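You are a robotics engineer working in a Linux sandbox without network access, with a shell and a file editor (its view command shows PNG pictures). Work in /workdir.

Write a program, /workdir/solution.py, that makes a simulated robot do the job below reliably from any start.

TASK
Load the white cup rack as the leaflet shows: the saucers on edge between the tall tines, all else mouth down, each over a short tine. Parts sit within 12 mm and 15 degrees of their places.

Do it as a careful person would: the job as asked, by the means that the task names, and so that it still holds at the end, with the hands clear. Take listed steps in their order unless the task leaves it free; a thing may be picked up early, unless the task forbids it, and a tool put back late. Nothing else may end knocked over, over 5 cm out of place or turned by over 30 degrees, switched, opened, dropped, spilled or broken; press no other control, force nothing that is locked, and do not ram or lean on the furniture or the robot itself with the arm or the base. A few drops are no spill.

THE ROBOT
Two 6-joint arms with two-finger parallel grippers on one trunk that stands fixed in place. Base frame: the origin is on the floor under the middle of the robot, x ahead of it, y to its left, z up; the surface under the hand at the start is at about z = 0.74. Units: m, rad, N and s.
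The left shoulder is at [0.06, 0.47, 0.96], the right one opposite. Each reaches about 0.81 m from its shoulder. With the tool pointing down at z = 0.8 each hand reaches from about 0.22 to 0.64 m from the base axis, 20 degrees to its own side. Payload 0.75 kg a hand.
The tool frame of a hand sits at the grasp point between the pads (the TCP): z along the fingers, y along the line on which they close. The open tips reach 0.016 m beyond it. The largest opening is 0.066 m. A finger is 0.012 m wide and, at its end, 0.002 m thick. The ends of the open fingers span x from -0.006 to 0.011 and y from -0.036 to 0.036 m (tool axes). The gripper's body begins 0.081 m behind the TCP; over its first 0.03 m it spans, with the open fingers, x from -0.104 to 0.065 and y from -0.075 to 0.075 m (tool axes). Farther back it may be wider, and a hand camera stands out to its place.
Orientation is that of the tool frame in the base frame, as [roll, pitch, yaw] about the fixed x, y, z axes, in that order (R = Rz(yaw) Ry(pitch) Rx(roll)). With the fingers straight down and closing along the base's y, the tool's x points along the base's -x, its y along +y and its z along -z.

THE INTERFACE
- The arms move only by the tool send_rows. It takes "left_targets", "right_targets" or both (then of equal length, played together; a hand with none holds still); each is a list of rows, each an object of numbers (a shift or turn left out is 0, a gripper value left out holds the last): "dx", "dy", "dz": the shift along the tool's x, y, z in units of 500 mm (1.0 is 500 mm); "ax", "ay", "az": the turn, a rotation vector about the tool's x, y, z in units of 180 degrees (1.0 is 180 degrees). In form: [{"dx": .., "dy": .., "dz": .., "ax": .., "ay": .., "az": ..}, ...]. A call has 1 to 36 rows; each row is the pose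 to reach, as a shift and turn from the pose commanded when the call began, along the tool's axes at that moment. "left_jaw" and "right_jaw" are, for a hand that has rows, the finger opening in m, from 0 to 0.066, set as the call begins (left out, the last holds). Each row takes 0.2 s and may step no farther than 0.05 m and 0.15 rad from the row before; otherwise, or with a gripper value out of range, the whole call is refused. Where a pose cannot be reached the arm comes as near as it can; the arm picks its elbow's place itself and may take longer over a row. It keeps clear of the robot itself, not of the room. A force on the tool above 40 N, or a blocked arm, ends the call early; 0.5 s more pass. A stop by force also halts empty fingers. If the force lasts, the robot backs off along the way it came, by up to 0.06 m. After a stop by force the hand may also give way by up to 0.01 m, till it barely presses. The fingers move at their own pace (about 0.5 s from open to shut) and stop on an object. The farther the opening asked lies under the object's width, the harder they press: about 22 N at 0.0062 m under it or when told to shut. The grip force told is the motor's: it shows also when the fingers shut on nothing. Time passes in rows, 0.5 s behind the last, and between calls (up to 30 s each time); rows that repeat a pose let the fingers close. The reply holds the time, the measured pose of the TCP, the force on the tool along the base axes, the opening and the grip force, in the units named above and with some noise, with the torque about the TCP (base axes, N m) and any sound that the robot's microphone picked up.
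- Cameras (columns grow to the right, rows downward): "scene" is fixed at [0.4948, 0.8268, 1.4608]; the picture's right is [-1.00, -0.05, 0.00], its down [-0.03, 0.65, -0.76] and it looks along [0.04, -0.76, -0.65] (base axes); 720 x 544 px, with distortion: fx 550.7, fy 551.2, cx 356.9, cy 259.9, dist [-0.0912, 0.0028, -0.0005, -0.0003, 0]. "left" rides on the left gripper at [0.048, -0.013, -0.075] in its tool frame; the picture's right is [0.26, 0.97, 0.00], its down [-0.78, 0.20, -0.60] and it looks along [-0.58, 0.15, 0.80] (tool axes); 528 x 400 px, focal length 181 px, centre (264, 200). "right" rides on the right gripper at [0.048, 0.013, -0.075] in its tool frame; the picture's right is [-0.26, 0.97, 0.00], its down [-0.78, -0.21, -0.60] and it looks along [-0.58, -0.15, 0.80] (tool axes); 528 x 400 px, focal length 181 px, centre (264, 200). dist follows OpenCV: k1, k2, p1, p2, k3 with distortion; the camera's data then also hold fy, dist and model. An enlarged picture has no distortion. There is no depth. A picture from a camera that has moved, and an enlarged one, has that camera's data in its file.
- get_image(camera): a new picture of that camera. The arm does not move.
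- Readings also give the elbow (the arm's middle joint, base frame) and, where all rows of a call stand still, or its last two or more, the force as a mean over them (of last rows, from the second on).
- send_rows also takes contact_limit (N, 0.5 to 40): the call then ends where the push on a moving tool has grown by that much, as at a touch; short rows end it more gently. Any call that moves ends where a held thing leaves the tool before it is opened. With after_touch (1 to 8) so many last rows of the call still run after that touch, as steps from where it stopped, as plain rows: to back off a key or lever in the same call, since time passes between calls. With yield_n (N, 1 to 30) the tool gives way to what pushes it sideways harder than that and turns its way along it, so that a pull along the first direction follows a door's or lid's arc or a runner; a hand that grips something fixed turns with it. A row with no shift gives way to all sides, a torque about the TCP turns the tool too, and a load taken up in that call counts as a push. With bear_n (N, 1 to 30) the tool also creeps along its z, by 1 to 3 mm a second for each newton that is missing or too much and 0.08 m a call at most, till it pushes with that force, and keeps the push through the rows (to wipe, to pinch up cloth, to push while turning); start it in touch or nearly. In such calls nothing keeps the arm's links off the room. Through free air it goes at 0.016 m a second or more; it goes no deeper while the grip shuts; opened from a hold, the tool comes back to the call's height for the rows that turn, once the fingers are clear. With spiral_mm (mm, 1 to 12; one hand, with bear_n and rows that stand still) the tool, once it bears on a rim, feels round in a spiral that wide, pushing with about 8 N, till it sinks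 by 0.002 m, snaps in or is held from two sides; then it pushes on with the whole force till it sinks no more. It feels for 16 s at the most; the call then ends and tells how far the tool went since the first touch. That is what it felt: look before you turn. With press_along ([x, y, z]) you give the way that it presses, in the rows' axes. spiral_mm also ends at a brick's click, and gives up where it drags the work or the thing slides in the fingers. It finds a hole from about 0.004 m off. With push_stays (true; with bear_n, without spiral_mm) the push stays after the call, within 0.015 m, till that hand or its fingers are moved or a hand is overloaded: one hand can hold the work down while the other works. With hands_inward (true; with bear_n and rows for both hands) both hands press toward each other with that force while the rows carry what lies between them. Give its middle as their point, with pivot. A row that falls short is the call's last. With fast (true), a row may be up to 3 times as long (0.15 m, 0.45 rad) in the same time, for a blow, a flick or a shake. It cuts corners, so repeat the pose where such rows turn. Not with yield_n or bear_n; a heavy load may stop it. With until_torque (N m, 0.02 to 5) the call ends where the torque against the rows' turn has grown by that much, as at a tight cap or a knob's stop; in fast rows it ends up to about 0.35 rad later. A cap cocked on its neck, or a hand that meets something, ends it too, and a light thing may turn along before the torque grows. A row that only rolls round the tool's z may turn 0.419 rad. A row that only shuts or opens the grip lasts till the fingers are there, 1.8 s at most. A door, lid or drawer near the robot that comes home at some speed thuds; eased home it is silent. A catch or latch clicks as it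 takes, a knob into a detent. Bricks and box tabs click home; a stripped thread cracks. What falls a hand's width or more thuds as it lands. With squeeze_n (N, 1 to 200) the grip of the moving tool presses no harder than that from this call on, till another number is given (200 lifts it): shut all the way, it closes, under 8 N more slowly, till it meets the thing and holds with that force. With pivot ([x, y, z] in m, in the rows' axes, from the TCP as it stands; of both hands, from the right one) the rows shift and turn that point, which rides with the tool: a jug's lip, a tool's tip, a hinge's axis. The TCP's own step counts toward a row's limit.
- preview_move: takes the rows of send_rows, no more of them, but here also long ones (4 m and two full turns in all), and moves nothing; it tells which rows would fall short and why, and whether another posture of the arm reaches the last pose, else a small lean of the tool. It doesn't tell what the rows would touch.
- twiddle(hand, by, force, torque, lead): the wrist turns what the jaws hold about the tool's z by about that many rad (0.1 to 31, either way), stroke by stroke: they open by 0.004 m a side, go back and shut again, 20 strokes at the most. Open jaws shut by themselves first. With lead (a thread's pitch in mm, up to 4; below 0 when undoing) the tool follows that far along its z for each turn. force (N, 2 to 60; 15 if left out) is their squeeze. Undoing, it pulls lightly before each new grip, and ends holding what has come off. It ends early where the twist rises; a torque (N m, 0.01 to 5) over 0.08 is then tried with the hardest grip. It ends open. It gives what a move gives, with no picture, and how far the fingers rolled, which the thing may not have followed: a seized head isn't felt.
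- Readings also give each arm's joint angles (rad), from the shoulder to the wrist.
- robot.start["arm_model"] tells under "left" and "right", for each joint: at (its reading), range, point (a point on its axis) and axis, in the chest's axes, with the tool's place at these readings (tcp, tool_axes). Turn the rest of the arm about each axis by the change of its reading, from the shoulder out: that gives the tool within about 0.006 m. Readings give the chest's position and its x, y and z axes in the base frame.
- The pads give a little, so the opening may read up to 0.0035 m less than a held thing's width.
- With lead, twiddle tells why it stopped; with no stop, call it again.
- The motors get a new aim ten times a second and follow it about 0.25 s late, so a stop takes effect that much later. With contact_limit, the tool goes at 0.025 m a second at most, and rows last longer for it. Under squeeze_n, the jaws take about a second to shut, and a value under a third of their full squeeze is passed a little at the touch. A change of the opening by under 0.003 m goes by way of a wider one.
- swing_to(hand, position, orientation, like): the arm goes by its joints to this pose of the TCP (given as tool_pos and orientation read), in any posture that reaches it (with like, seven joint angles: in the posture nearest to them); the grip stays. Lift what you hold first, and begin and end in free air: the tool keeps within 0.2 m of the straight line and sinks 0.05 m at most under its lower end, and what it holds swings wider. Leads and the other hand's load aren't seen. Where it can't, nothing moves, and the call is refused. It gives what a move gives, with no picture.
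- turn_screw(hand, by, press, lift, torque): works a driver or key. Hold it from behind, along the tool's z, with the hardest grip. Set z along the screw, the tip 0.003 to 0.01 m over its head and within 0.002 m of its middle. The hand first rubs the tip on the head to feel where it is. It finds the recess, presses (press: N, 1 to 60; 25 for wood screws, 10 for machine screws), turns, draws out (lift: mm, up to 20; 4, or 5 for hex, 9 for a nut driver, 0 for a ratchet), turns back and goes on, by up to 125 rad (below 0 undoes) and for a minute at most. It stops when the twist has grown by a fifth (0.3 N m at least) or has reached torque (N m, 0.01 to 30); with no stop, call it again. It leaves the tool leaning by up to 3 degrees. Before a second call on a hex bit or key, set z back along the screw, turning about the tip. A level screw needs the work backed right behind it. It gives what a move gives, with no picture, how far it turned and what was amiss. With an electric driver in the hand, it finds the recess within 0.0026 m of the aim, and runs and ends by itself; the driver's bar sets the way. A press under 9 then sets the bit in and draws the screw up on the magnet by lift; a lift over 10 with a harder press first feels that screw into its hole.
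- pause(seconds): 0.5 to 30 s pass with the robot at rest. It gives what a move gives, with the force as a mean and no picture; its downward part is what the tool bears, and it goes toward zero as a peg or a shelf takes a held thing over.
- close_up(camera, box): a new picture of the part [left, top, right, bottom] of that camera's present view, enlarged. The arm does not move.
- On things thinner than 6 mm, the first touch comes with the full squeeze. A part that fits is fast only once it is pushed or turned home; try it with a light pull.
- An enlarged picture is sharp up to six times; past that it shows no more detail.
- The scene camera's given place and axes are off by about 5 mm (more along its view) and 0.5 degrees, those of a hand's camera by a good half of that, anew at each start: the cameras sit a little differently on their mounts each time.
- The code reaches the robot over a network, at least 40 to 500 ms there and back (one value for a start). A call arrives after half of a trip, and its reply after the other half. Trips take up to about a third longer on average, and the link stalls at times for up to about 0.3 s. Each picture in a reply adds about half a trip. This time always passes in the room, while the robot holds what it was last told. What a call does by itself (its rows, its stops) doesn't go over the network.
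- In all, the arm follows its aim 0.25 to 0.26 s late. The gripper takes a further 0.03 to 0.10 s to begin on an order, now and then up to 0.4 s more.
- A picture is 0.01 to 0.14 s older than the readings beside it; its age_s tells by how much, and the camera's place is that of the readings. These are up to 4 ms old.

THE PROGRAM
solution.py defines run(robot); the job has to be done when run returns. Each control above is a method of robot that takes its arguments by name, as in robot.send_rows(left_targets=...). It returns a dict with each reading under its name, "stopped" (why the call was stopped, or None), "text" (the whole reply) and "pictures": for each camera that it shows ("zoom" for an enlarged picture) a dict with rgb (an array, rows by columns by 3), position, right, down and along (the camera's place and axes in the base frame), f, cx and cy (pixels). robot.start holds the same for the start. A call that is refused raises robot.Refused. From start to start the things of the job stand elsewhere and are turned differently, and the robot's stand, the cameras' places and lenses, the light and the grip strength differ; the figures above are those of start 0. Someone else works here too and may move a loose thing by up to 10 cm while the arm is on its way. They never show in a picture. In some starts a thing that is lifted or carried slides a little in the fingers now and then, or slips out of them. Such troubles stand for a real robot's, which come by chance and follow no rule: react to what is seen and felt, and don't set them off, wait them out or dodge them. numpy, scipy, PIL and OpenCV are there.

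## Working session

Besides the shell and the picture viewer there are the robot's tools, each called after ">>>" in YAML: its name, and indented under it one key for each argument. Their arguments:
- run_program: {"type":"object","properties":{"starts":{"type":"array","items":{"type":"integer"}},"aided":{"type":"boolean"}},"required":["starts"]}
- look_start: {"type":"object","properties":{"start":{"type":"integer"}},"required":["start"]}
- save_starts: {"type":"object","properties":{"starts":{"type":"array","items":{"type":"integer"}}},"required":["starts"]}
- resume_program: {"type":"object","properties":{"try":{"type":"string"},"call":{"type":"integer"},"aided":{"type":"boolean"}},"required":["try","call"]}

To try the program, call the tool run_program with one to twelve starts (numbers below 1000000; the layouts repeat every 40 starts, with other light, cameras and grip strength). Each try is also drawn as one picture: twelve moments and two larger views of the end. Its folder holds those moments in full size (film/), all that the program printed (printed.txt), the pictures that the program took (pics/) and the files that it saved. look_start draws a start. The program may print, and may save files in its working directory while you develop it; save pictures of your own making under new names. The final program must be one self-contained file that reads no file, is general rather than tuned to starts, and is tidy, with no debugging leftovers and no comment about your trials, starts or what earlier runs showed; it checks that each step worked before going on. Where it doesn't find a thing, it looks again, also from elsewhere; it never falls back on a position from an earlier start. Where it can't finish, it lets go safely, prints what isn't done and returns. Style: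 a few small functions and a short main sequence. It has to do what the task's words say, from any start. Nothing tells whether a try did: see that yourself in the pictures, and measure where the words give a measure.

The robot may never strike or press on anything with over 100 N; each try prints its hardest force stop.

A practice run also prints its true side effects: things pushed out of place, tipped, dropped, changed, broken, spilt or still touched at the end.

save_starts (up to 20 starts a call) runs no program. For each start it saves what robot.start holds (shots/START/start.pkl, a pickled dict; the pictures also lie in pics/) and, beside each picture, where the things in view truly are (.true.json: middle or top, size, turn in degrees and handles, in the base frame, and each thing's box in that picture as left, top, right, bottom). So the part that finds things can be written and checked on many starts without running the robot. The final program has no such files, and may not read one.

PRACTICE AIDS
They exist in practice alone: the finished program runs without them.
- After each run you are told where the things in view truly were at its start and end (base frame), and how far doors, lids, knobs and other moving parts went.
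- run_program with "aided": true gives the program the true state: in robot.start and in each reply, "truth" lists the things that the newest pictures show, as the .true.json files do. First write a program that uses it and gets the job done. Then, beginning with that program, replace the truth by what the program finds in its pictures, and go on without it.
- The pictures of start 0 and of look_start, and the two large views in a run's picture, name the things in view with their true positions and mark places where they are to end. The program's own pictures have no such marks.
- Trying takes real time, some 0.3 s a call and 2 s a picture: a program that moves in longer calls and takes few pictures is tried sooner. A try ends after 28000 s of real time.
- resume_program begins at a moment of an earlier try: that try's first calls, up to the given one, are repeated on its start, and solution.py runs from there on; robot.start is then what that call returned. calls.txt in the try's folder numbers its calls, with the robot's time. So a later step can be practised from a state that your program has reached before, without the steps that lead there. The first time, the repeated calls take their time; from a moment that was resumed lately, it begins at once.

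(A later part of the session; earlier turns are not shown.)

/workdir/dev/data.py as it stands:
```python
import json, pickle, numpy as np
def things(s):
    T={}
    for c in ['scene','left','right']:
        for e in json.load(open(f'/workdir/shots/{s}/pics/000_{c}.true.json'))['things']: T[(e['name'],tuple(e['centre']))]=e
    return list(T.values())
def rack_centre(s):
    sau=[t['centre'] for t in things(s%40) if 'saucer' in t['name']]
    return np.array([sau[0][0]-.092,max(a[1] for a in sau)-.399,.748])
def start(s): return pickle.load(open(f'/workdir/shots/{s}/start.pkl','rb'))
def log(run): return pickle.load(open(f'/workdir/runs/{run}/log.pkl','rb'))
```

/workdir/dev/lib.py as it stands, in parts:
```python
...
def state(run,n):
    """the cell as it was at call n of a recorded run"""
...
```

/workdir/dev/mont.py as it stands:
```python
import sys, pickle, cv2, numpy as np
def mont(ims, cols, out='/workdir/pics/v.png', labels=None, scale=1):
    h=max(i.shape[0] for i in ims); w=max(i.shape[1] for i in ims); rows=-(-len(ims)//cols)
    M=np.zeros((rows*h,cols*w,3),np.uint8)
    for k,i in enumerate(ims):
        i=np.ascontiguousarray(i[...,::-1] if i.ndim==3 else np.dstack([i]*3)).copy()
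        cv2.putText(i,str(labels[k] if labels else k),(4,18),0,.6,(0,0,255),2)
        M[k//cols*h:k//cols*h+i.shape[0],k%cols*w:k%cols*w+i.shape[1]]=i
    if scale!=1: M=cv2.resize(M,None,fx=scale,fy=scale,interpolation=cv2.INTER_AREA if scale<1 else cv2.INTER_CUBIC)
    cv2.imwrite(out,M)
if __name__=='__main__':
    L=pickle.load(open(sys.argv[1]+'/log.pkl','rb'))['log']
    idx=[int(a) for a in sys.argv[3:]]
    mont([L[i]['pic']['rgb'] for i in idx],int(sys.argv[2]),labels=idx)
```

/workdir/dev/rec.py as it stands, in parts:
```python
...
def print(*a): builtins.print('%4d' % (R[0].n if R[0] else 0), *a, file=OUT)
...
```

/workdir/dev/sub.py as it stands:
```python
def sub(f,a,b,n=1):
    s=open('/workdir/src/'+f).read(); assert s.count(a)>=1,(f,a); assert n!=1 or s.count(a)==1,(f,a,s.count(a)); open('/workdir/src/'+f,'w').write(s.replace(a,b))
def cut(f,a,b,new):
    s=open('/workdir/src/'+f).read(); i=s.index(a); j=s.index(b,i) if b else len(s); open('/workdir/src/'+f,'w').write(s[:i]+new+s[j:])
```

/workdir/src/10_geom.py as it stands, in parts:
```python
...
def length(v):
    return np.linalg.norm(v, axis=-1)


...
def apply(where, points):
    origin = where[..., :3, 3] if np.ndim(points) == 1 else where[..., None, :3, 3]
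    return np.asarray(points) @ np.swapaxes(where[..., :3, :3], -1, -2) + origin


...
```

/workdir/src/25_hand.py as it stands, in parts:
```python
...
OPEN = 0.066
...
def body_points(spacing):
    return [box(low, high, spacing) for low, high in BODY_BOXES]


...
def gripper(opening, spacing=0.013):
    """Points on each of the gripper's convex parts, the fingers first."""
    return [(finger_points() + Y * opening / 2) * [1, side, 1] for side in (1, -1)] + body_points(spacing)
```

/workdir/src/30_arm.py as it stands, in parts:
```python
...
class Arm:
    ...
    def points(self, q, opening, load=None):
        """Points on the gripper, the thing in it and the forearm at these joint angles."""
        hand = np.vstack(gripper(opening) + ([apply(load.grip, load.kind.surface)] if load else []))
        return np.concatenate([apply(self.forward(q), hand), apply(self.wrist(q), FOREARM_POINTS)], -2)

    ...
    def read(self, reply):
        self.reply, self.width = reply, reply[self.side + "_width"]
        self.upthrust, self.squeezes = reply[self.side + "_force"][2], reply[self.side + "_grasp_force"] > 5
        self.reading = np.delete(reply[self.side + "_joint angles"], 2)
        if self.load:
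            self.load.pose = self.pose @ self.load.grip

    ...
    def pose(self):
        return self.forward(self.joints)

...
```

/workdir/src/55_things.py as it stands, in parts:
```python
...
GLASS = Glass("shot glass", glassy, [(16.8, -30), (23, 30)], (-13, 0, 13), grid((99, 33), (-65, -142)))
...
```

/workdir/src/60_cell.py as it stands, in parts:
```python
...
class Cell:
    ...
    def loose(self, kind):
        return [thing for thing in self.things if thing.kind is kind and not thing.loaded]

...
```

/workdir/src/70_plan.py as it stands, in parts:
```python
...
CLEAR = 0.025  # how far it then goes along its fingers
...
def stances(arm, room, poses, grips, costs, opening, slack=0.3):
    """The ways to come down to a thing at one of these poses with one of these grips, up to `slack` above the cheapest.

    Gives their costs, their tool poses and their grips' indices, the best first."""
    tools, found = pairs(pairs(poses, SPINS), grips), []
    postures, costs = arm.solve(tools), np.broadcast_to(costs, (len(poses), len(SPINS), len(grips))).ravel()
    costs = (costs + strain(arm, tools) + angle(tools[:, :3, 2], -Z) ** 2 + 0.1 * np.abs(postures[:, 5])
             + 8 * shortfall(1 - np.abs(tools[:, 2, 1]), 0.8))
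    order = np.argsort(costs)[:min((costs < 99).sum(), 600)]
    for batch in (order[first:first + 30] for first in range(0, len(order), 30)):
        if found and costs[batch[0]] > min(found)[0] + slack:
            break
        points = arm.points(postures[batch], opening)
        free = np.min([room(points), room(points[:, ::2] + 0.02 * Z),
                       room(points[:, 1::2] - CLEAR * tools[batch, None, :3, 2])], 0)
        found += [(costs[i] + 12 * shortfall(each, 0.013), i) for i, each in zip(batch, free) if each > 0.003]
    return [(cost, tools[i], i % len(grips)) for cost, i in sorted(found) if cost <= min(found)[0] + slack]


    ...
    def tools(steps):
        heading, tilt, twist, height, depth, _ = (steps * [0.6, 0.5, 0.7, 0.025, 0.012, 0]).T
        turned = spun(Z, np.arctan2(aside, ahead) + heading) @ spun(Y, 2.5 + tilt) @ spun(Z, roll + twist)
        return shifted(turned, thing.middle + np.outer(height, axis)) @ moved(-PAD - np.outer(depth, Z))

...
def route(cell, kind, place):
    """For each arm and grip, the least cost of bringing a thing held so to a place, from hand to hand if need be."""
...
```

```bash
cd /workdir; export OMP_NUM_THREADS=1 OPENBLAS_NUM_THREADS=1; cat > /tmp/t3.py <<'E'
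exec(open('/workdir/dev/lib.py').read())
import time
run='029_start141'
D,cell=state(run,433); a=cell.arms[1]
P=[f for f in D['keep']['fits'] if f[0]==433][-1][4]
for t in cell.loose(GLASS): t.pose=min(P,key=lambda p:length(p[:3,3]-t.middle))
thing=min(cell.loose(GLASS),key=lambda t:t.pose[2,2])
t0=time.time(); onward=route(cell,GLASS,cell.rack@GLASS.places[0]); print(time.time()-t0)
room=cell.room(*cell.arms,thing)
for c,tool,i in stances(a,room,thing.pose[None],GLASS.grips,onward[a],OPEN,4)[:14]:
    print('%.1f'%c,'onward %.1f'%onward[a][i],tool[:3,2].round(2),tool[:3,0].round(2),'coarse %.1f dense %.1f'%tuple(1000*room(apply(tool,np.vstack(gripper(OPEN,s)))) for s in(.013,.004)))
print(len(np.vstack(gripper(OPEN,.004))),len(np.vstack(gripper(OPEN))))
E
python3 /tmp/t3.py | tr -s ' '
```

```text
4.395971775054932
7.4 onward 1.6 [ 0.59 -0.02 -0.81] [ 0.81 -0.07 0.59] coarse 4.5 dense 0.4
8.2 onward 1.5 [ 0.57 -0.25 -0.78] [0.82 0.06 0.57] coarse 4.0 dense 1.0
10.0 onward 5.5 [ 0.57 -0.25 -0.78] [-0.82 -0.06 -0.57] coarse 6.4 dense 6.4
11.0 onward 4.7 [ 0.59 -0.02 -0.81] [-0.81 0.07 -0.59] coarse 4.0 dense 0.9
11.4 onward 5.5 [ 0.57 -0.25 -0.78] [0.82 0.06 0.57] coarse 5.0 dense 1.2
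6224 1086
```

```bash
cd /workdir; export OMP_NUM_THREADS=1 OPENBLAS_NUM_THREADS=1; cat > /tmp/e.py <<'E'
exec(open('dev/sub.py').read())
sub('70_plan.py','''                       room(points[:, 1::2] - CLEAR * tools[batch, None, :3, 2])], 0)
''','''                       room(points[:, 1::2] - CLEAR * tools[batch, None, :3, 2])], 0)
        close = (free > 0.003) & (free < 0.01)  # so close that a wire might pass between the points
        free[close] = np.minimum(free[close], room(apply(tools[batch[close]], np.vstack(body_points(0.004)))))
''')
E
python3 /tmp/e.py; tail -8 dev/kin.py; mkdir -p /tmp/kin; (python3 dev/kin.py $(seq 0 2 39) > /tmp/kin/a.txt 2>&1 &) ; python3 dev/kin.py $(seq 1 2 39) > /tmp/kin/b.txt 2>&1; sleep 20; grep -h "FAIL\|Error\|cannot\|no way\|no free" /tmp/kin/?.txt | cut -c1-170 | head; grep -h cpu /tmp/kin/?.txt | tr '\n' ' '
```

```text
            if kind not in kinds:
                th=cell.loose(kind)[0]; th.pose=cell.rack@place; th.loaded=True; continue
            load(cell,kind,place); ok=cell.filled(place); print(s,kind.name[-5:],'ok' if ok else 'FAIL','%.0fs'%(time.process_time()-t),*TXT)
        for a in arms: cell.rest(a)
    inspect(cell); clear_hands(cell)
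    print(s,'cpu %.0f'%(time.process_time()-t0),N); N.update(rows=0,calls=0)
if __name__=='__main__':
    for s in sys.argv[1:]: dry(int(s))
Still running in the background as job /tmp/bash_jobs.1000/954a025ad0bd (pid 2694).
```

```bash
cat /tmp/kin/?.txt | wc -l; grep -h "FAIL\|Error\|cannot\|no way\|no free" /tmp/kin/?.txt | cut -c1-170 | head; grep -h cpu /tmp/kin/?.txt | tr '\n' ' '
```

```text
203
0 cpu 99 {'rows': 5258, 'calls': 417} 2 cpu 96 {'rows': 6315, 'calls': 488} 4 cpu 109 {'rows': 5240, 'calls': 426} 6 cpu 106 {'rows': 5735, 'calls': 444} 8 cpu 116 {'rows': 5259, 'calls': 417} 1 cpu 118 {'rows': 4997, 'calls': 399} 3 cpu 90 {'rows': 5913, 'calls': 462} 5 cpu 96 {'rows': 6181, 'calls': 480} 7 cpu 120 {'rows': 5426, 'calls': 426} 9 cpu 132 {'rows': 4994, 'calls': 399} 11 cpu 92 {'rows': 5419, 'calls': 435} 
```

```bash
cd /workdir; cat src/10_geom.py src/20_view.py; grep -h cpu /tmp/kin/?.txt | wc -l
```

```text
"""Load the cup rack: saucers into the slots, cups, glasses and egg cups mouth down over their tines."""
from contextlib import suppress
from copy import copy
from functools import cache
from itertools import product

import cv2
import numpy as np
from scipy.optimize import least_squares
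from scipy.spatial import cKDTree
from scipy.spatial.transform import Rotation

X, Y, Z = np.eye(3)


class Trouble(Exception):
    """A step did not work."""


class Hopeless(Trouble):
    """Another attempt would not do better."""


# ---------------------------------------------------------------- geometry; most of it works on stacks, too

def length(v):
    return np.linalg.norm(v, axis=-1)


def unit(v):
    return np.asarray(v) / length(v)[..., None]


def turn(vector):
    """Rotation matrix of a rotation vector."""
    vector = np.array(vector, float)
    return Rotation.from_rotvec(vector.reshape(-1, 3)).as_matrix().reshape(vector.shape + (3,))


def turn_of(matrix):
    return Rotation.from_matrix(matrix).as_rotvec()


def angle(a, b):
    return np.arccos(np.clip((unit(a) * unit(b)).sum(-1), -1, 1))


def pose(rotation, position=(0, 0, 0)):
    out = np.zeros(np.broadcast_shapes(np.shape(rotation)[:-2], np.shape(position)[:-1]) + (4, 4))
    out[..., :3, :3], out[..., :3, 3], out[..., 3, 3] = rotation, position, 1
    return out


def spun(axis, angles):
    """Poses turned about an axis."""
    return pose(turn(np.multiply.outer(angles, axis)))


def small(six):
    """Pose of a shift and a rotation vector."""
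    return pose(turn(six[..., 3:]), six[..., :3])


def frame(position, z, y):
    """Pose with the given z axis and its y axis as near to y as can be."""
    z, y = np.broadcast_arrays(unit(z), y)
    x = unit(np.cross(y, z))
    return pose(np.stack([x, np.cross(z, x), z], -1), position)


def moved(by):
    return pose(np.eye(3), by)


def shifted(where, by):
    return pose(where[..., :3, :3], where[..., :3, 3] + by)


def backed(tool, by):
    """A tool pose drawn back along its fingers."""
    return shifted(tool, -by * tool[..., :3, 2])


def apply(where, points):
    origin = where[..., :3, 3] if np.ndim(points) == 1 else where[..., None, :3, 3]
    return np.asarray(points) @ np.swapaxes(where[..., :3, :3], -1, -2) + origin


def inverse(where):
    return np.linalg.inv(where)


def between(a, b, step, step_turn):
    """Evenly spaced poses from a (left out) to b."""
    shift, spin = b[:3, 3] - a[:3, 3], turn_of(b[:3, :3] @ a[:3, :3].T)
    count = int(np.ceil(max(length(shift) / step, length(spin) / step_turn, 1)))
    share = np.arange(1, count + 1)[:, None] / count
    return pose(turn(spin * share) @ a[:3, :3], a[:3, 3] + shift * share)


def pairs(a, b):
    """Each pose of a times each of b."""
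    return (np.reshape(a, (-1, 1, 4, 4)) @ np.reshape(b, (1, -1, 4, 4))).reshape(-1, 4, 4)


def grid(*values):
    return np.array(list(product(*values)), float)


def shortfall(value, wanted):
    """A cost that is 0 from the wanted value up and 1 at a value of 0."""
    return np.maximum(0, 1 - value / wanted) ** 2


def descend(cost, rounds, count=80):
    """Six numbers of about the size 1 that cost least. Each round, a cloud of trials moves toward its best members."""
    random, middle, spread = np.random.default_rng(0), np.zeros((1, 6)), 0.4 * np.eye(6)
    for each in rounds:
        steps = random.multivariate_normal(np.zeros(6), spread, count)
        best = steps[np.argsort(cost(middle + steps, each))[:12]]
        middle, spread = middle + best.mean(0), 0.3 * spread + 0.7 * best.T @ best / len(best)
    return middle


def circle(count):
    return np.arange(count) * 2 * np.pi / count


def ring(count):
    """Unit vectors round the z axis."""
    return np.column_stack([np.cos(circle(count)), np.sin(circle(count)), np.zeros(count)])


def segment(a, b, spacing):
    return np.linspace(a, b, int(length(np.subtract(b, a)) / spacing) + 2)


def box(low, high, spacing):
    """Points on the faces of a box."""
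    points = grid(*(segment([a], [b], spacing)[:, 0] for a, b in zip(low, high)))
    return points[(np.isclose(points, low) | np.isclose(points, high)).any(1)]

# ---------------------------------------------------------------- pictures

class View:
    """A hand camera's picture and its pose: `told` as read, `pose` as believed."""

    def __init__(self, picture):
        self.rgb = picture["rgb"]
        self.focal, self.centre = picture["f"], np.array([picture["cx"], picture["cy"]])
        self.told = self.pose = frame(picture["position"], picture["along"], picture["down"])
        self.hidden, self.layers = np.zeros(self.rgb.shape[:2], bool), {}

    @property
    def eye(self):
        return self.pose[:3, 3]

    def without(self, parts):
        """This view, the pixels that some convex parts may cover marked as hidden."""
        mask, view = self.hidden.astype(np.uint8), copy(self)
        for part in parts:
            part = part[(part - self.eye) @ self.pose[:3, 2] > 0.012]
            if len(part) > 2:
                hull = cv2.convexHull(self.project(part).round().astype(np.int32))
                cv2.fillConvexPoly(mask, hull, 1)
                cv2.polylines(mask, [hull], True, 1, int(self.focal / 30))
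        view.hidden, view.layers = mask > 0, {}
        return view

    def project(self, points, camera=None):
        """Pixels of points; those behind the camera fall far outside the picture."""
        local = apply(inverse(self.pose if camera is None else camera), points)
        return self.centre + self.focal * local[..., :2] / np.maximum(local[..., 2:], 1e-4)

    def on_plane(self, pixels, height):
        """Where the rays of these pixels meet a level plane."""
        rays = np.column_stack([(pixels - self.centre) / self.focal, np.ones(len(pixels))]) @ self.pose[:3, :3].T
        return self.eye + rays * (height - self.eye[2]) / np.minimum(rays[:, 2:], -1e-3)

    def shows(self, points):
        """Which of these points lie in the picture and clear of the hands."""
        return sample(np.float32(self.hidden), self.project(points)[None])[0] == 0

    def holds(self, pixels, margin=2):
        return ((pixels > margin) & (pixels < np.array(self.rgb.shape[1::-1]) - 1 - margin)).all(-1)

    def scale(self, points):
        """Pixels per metre at these points."""
        return self.focal / np.maximum((points - self.eye) @ self.pose[:3, 2], 0.02)

    def chroma(self, blur):
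        """Logarithms of the red, green and blue layers."""
        return np.moveaxis(np.log(cv2.GaussianBlur(self.rgb.astype(np.float32), (0, 0), blur) + 8), 2, 0)


def sample(layers, pixels):
    """Values of a picture's layers at a table of pixels; NaN outside the picture."""
    parts = np.array_split(np.clip(pixels, -9, 9999).astype(np.float32), len(pixels) // 30000 + 1)
    values = np.vstack([cv2.remap(layers, part, None, cv2.INTER_LINEAR, borderValue=[np.nan] * 3) for part in parts])
    return values.reshape(pixels.shape[:2] + layers.shape[2:])

22
```

```bash
cd /workdir; pgrep -f kin.py; cat /tmp/kin/?.txt | grep -c " ok "; grep -h cpu /tmp/kin/?.txt | wc -l; grep -hv " ok \|cpu" /tmp/kin/?.txt | cut -c1-170 | head -20; echo; grep -h " ok " /tmp/kin/?.txt | grep -E "put\(c[0-9.]+ f[345] " | cut -c1-150 | head -20; echo;  grep -h " ok " /tmp/kin/?.txt | awk '{n=gsub(/@/,"@"); c[n]++} END{for(k in c) print k, c[k]}'; grep -h " ok " /tmp/kin/?.txt | grep -E "\(c[1-9][0-9]\.[0-9] w" | cut -c1-150 | head -30
```

```text
638
40

0 g cup ok 6s r0/10@0 e1.63 (c6.5 w66) l134/-8@66 e1.38 put(c6.2 f5 t45 e0.91)
8 g cup ok 7s r0/10@0 e2.17 (c5.4 w66) l149/-7@80 e1.32 put(c5.4 f5 t30 e0.73)
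10 g cup ok 5s r0/10@0 e1.70 (c5.4 w66) l150/-8@80 e1.32 put(c4.8 f5 t30 e0.84)
16 g cup ok 6s r0/9@0 e2.48 (c6.7 w66) l149/-7@80 e1.90 put(c7.6 f4 t30 e0.69)
20 g cup ok 6s r0/10@0 e1.51 (c6.7 w66) l149/-8@61 e1.51 put(c4.8 f5 t30 e0.80)
22 o cup ok 6s l0/2@0 e1.97 (c6.1 w66) r149/-9@80 e1.59 put(c5.9 f4 t30 e0.78)
32 g cup ok 7s r0/10@0 e2.14 (c5.4 w66) l149/-7@80 e1.32 put(c5.4 f5 t30 e0.73)
36 g cup ok 7s r0/10@0 e2.47 (c5.4 w66) l149/-8@80 e1.32 put(c5.4 f5 t30 e0.73)
1 g cup ok 7s r0/10@0 e2.12 (c6.2 w66) l135/-7@76 e2.02 put(c5.5 f5 t45 e1.11)
1 g cup ok 6s r0/10@0 e2.38 (c6.7 w66) l149/-7@80 e1.90 put(c7.6 f4 t30 e0.69)
3 o cup ok 6s l0/2@0 e1.97 (c6.1 w66) r150/-9@80 e1.59 put(c5.9 f4 t30 e0.78)
9 g cup ok 7s r0/9@0 e2.12 (c6.2 w66) l135/-7@76 e2.02 put(c5.5 f5 t45 e1.11)
9 g cup ok 6s r0/10@0 e2.25 (c6.7 w66) l149/-7@80 e1.90 put(c7.6 f4 t30 e0.69)
15 o cup ok 5s l0/1@0 e1.97 (c6.1 w66) r149/-10@80 e1.59 put(c5.9 f4 t30 e0.78)
17 o cup ok 6s l0/2@0 e1.56 (c6.1 w66) r150/-9@80 e1.59 put(c5.9 f4 t30 e0.78)
19 g cup ok 7s r0/10@0 e1.86 (c6.7 w66) l149/-8@80 e1.44 put(c4.8 f5 t30 e0.80)
21 g cup ok 7s r0/10@0 e2.17 (c5.4 w66) l149/-8@80 e1.32 put(c5.4 f5 t30 e0.73)
23 o cup ok 6s l0/1@0 e1.57 (c6.1 w66) r149/-9@80 e1.59 put(c5.9 f4 t30 e0.78)
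25 g cup ok 6s r0/10@0 e1.86 (c6.7 w66) l149/-8@80 e1.44 put(c4.8 f5 t30 e0.80)
27 g cup ok 6s r0/10@0 e1.93 (c6.7 w66) l149/-7@80 e1.44 put(c4.8 f5 t30 e0.80)

1 138
2 243
3 229
5 28
20 glass ok 7s r44/12@44 e0.74 (c11.4 w66) l74/-12@74 e2.01 r165/-12@37 e1.07 put(c0.1 f12 t15 e1.10)
24 glass ok 6s r14/12@14 e1.10 (c12.3 w66) l180/-13@82 e1.66 r90/0@35 e1.23 l0/12@52 e0.96 r135/-12@70 e1.69 put(c4.4 f6 t44 e0.94)
26 glass ok 25s r103/-6@48 e0.69 (c10.1 w54) l45/13@58 e1.67 r149/0@74 e1.59 put(c0.3 f13 t30 e1.10)
17 glass ok 8s r45/12@45 e0.72 (c10.6 w66) l74/-13@76 e1.39 r180/-12@45 e1.22 put(c0.2 f15 t0 e0.68)
21 glass ok 10s r119/12@38 e0.85 (c11.0 w66) l14/13@62 e1.13 r165/-13@87 e2.17 put(c0.1 f14 t15 e1.11)
```

```bash
cd /workdir; grep -H "has left\|left the tool" runs/0[12]*/out.txt | grep -v TEXT | tr -s ' ' | cut -c1-170; ls -d runs/0[12]* | wc -l
```

```text
runs/016_start1/out.txt: 478 the left arm was stopped: stopped in row 2 (right hand): the held thing left the tool; the commanded pose is now the measured one
runs/020_start1/out.txt: 474 the right arm did not finish a move: stopped in row 7 (right hand): the held thing left the tool; the commanded pose is now the measured one
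runs/020_start33/out.txt: 395 the right arm did not finish a move: stopped in row 7 (right hand): the held thing left the tool; the commanded pose is now the measured one
runs/023_start0/out.txt: 76 the saucer has left the left hand
runs/023_start0/out.txt: 101 the saucer has left the left hand
runs/023_start0/out.txt: 373 the espresso cup has left the left hand
runs/023_start0/out.txt: 465 the espresso cup has left the left hand
runs/023_start0/out.txt: 726 the shot glass has left the right hand
runs/023_start0/out.txt: 917 the egg cup has left the right hand
runs/023_start0/out.txt: 941 the egg cup has left the right hand
runs/023_start10/out.txt: 214 the saucer has left the left hand
runs/023_start10/out.txt: 563 the shot glass has left the right hand
runs/023_start10/out.txt:1433 the egg cup has left the right hand
runs/023_start13/out.txt: 164 the saucer has left the left hand
runs/023_start13/out.txt: 226 the saucer has left the left hand
runs/023_start13/out.txt: 383 the espresso cup has left the left hand
runs/023_start13/out.txt: 450 the espresso cup has left the left hand
runs/023_start13/out.txt: 741 the shot glass has left the right hand
runs/023_start15/out.txt: 194 the saucer has left the left hand
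runs/023_start15/out.txt: 218 the saucer has left the left hand
runs/023_start15/out.txt: 243 the saucer has left the left hand
runs/023_start15/out.txt: 494 the espresso cup has left the left hand
runs/023_start15/out.txt: 518 the espresso cup has left the left hand
runs/023_start15/out.txt: 656 the shot glass has left the right hand
runs/023_start15/out.txt: 835 the shot glass has left the right hand
runs/023_start15/out.txt: 867 the shot glass has left the right hand
runs/023_start15/out.txt:1150 the right arm did not finish a move: stopped in row 4 (right hand): the held thing left the tool; the commanded pose is now the measured one
runs/023_start27/out.txt: 75 the saucer has left the left hand
runs/023_start27/out.txt: 506 the shot glass has left the right hand
runs/023_start27/out.txt:1063 the egg cup has left the right hand
runs/023_start34/out.txt: 76 the saucer has left the left hand
runs/023_start34/out.txt: 355 the espresso cup has left the left hand
runs/023_start34/out.txt: 418 the espresso cup has left the left hand
runs/023_start34/out.txt: 538 the shot glass has left the right hand
runs/023_start34/out.txt: 904 the egg cup has left the right hand
runs/023_start38/out.txt: 74 the saucer has left the left hand
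runs/023_start38/out.txt: 98 the saucer has left the left hand
runs/023_start38/out.txt: 226 the saucer has left the left hand
runs/023_start38/out.txt: 347 the espresso cup has left the left hand
runs/023_start38/out.txt: 585 the shot glass has left the right hand
runs/023_start38/out.txt: 823 the egg cup has left the right hand
runs/023_start4/out.txt: 208 the saucer has left the left hand
runs/023_start4/out.txt: 232 the saucer has left the left hand
runs/023_start4/out.txt: 883 the espresso cup has left the left hand
runs/023_start4/out.txt:1286 the espresso cup has left the left hand
runs/023_start4/out.txt:1398 the shot glass has left the right hand
runs/023_start4/out.txt:1724 the egg cup has left the right hand
runs/023_start4/out.txt:1867 the egg cup has left the right hand
runs/023_start4/out.txt:2828 the shot glass has left the right hand
runs/024_start52/out.txt: 452 the left arm did not finish a move: stopped in row 7 (left hand): the held thing left the tool; the commanded pose is now the measured one
runs/026_start80/out.txt: 90 the left arm did not finish a move: stopped in row 7 (left hand): the held thing left the tool; the commanded pose is now the measured one
runs/027_start118/out.txt: 582 the right arm did not finish a move: stopped in row 7 (right hand): the held thing left the tool; the commanded pose is now the measured on
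116
```

```bash
cd /workdir; cat src/[1-9]*.py > solution.py; python3 -m py_compile solution.py; wc -l solution.py; awk 'length>120' solution.py; cp -r src bak/src_030; cp solution.py bak/solution_030.py; python3 - <<'E'
import ast,re
s=open('solution.py').read(); t=ast.parse(s)
names=set()
for n in ast.walk(t):
    if isinstance(n,(ast.FunctionDef,ast.ClassDef)): names.add(n.name)
    elif isinstance(n,ast.Name) and isinstance(n.ctx,ast.Store): names.add(n.id)
    elif isinstance(n,ast.Attribute) and isinstance(n.ctx,ast.Store): names.add(n.attr)
    elif isinstance(n,ast.alias): names.add(n.asname or n.name)
print('unused',[n for n in names if len(re.findall(r'\b%s\b'%n,s))<2])
E
grep -n "print(\|open(\|truth\|pickle" solution.py; grep -n -B2 -A1 "^# -----" solution.py | head -12
```

```text
1626 solution.py
unused ['run']
1579:            return print(trouble)
1581:            print(trouble)
1612:        return print(f"not done: the rack is not loaded, as {trouble}")
1622:            print(trouble)
1626:        print(f"not done: a place for one {kind.name} is not filled")
22-
23-
24:# ---------------------------------------------------------------- geometry; most of it works on stacks, too
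25-
--
141-    return points[(np.isclose(points, low) | np.isclose(points, high)).any(1)]
142-
143:# ---------------------------------------------------------------- pictures
144-
--
201-
202-
```

```bash
cd /workdir; for f in src/[2-9]*.py; do sed -i '1s/^/\n/' $f; done; cat src/[1-9]*.py | python3 -c "
import sys,re; open('solution.py','w').write(re.sub(r'\n{4,}','\n\n\n',sys.stdin.read()))"; python3 -m py_compile solution.py; wc -l solution.py; grep -B3 "^# -----" solution.py | grep -c '^$'; cp solution.py bak/solution_030.py; cat > dev/final.sh <<'E'
#!/bin/bash
cd /workdir; cat src/[1-9]*.py | python3 -c "
import sys,re; open('solution.py','w').write(re.sub(r'\n{4,}','\n\n\n',sys.stdin.read()))"; python3 -m py_compile solution.py; wc -l solution.py; awk 'length>120' solution.py
E
chmod +x dev/final.sh
```

```text
1637 solution.py
26
```

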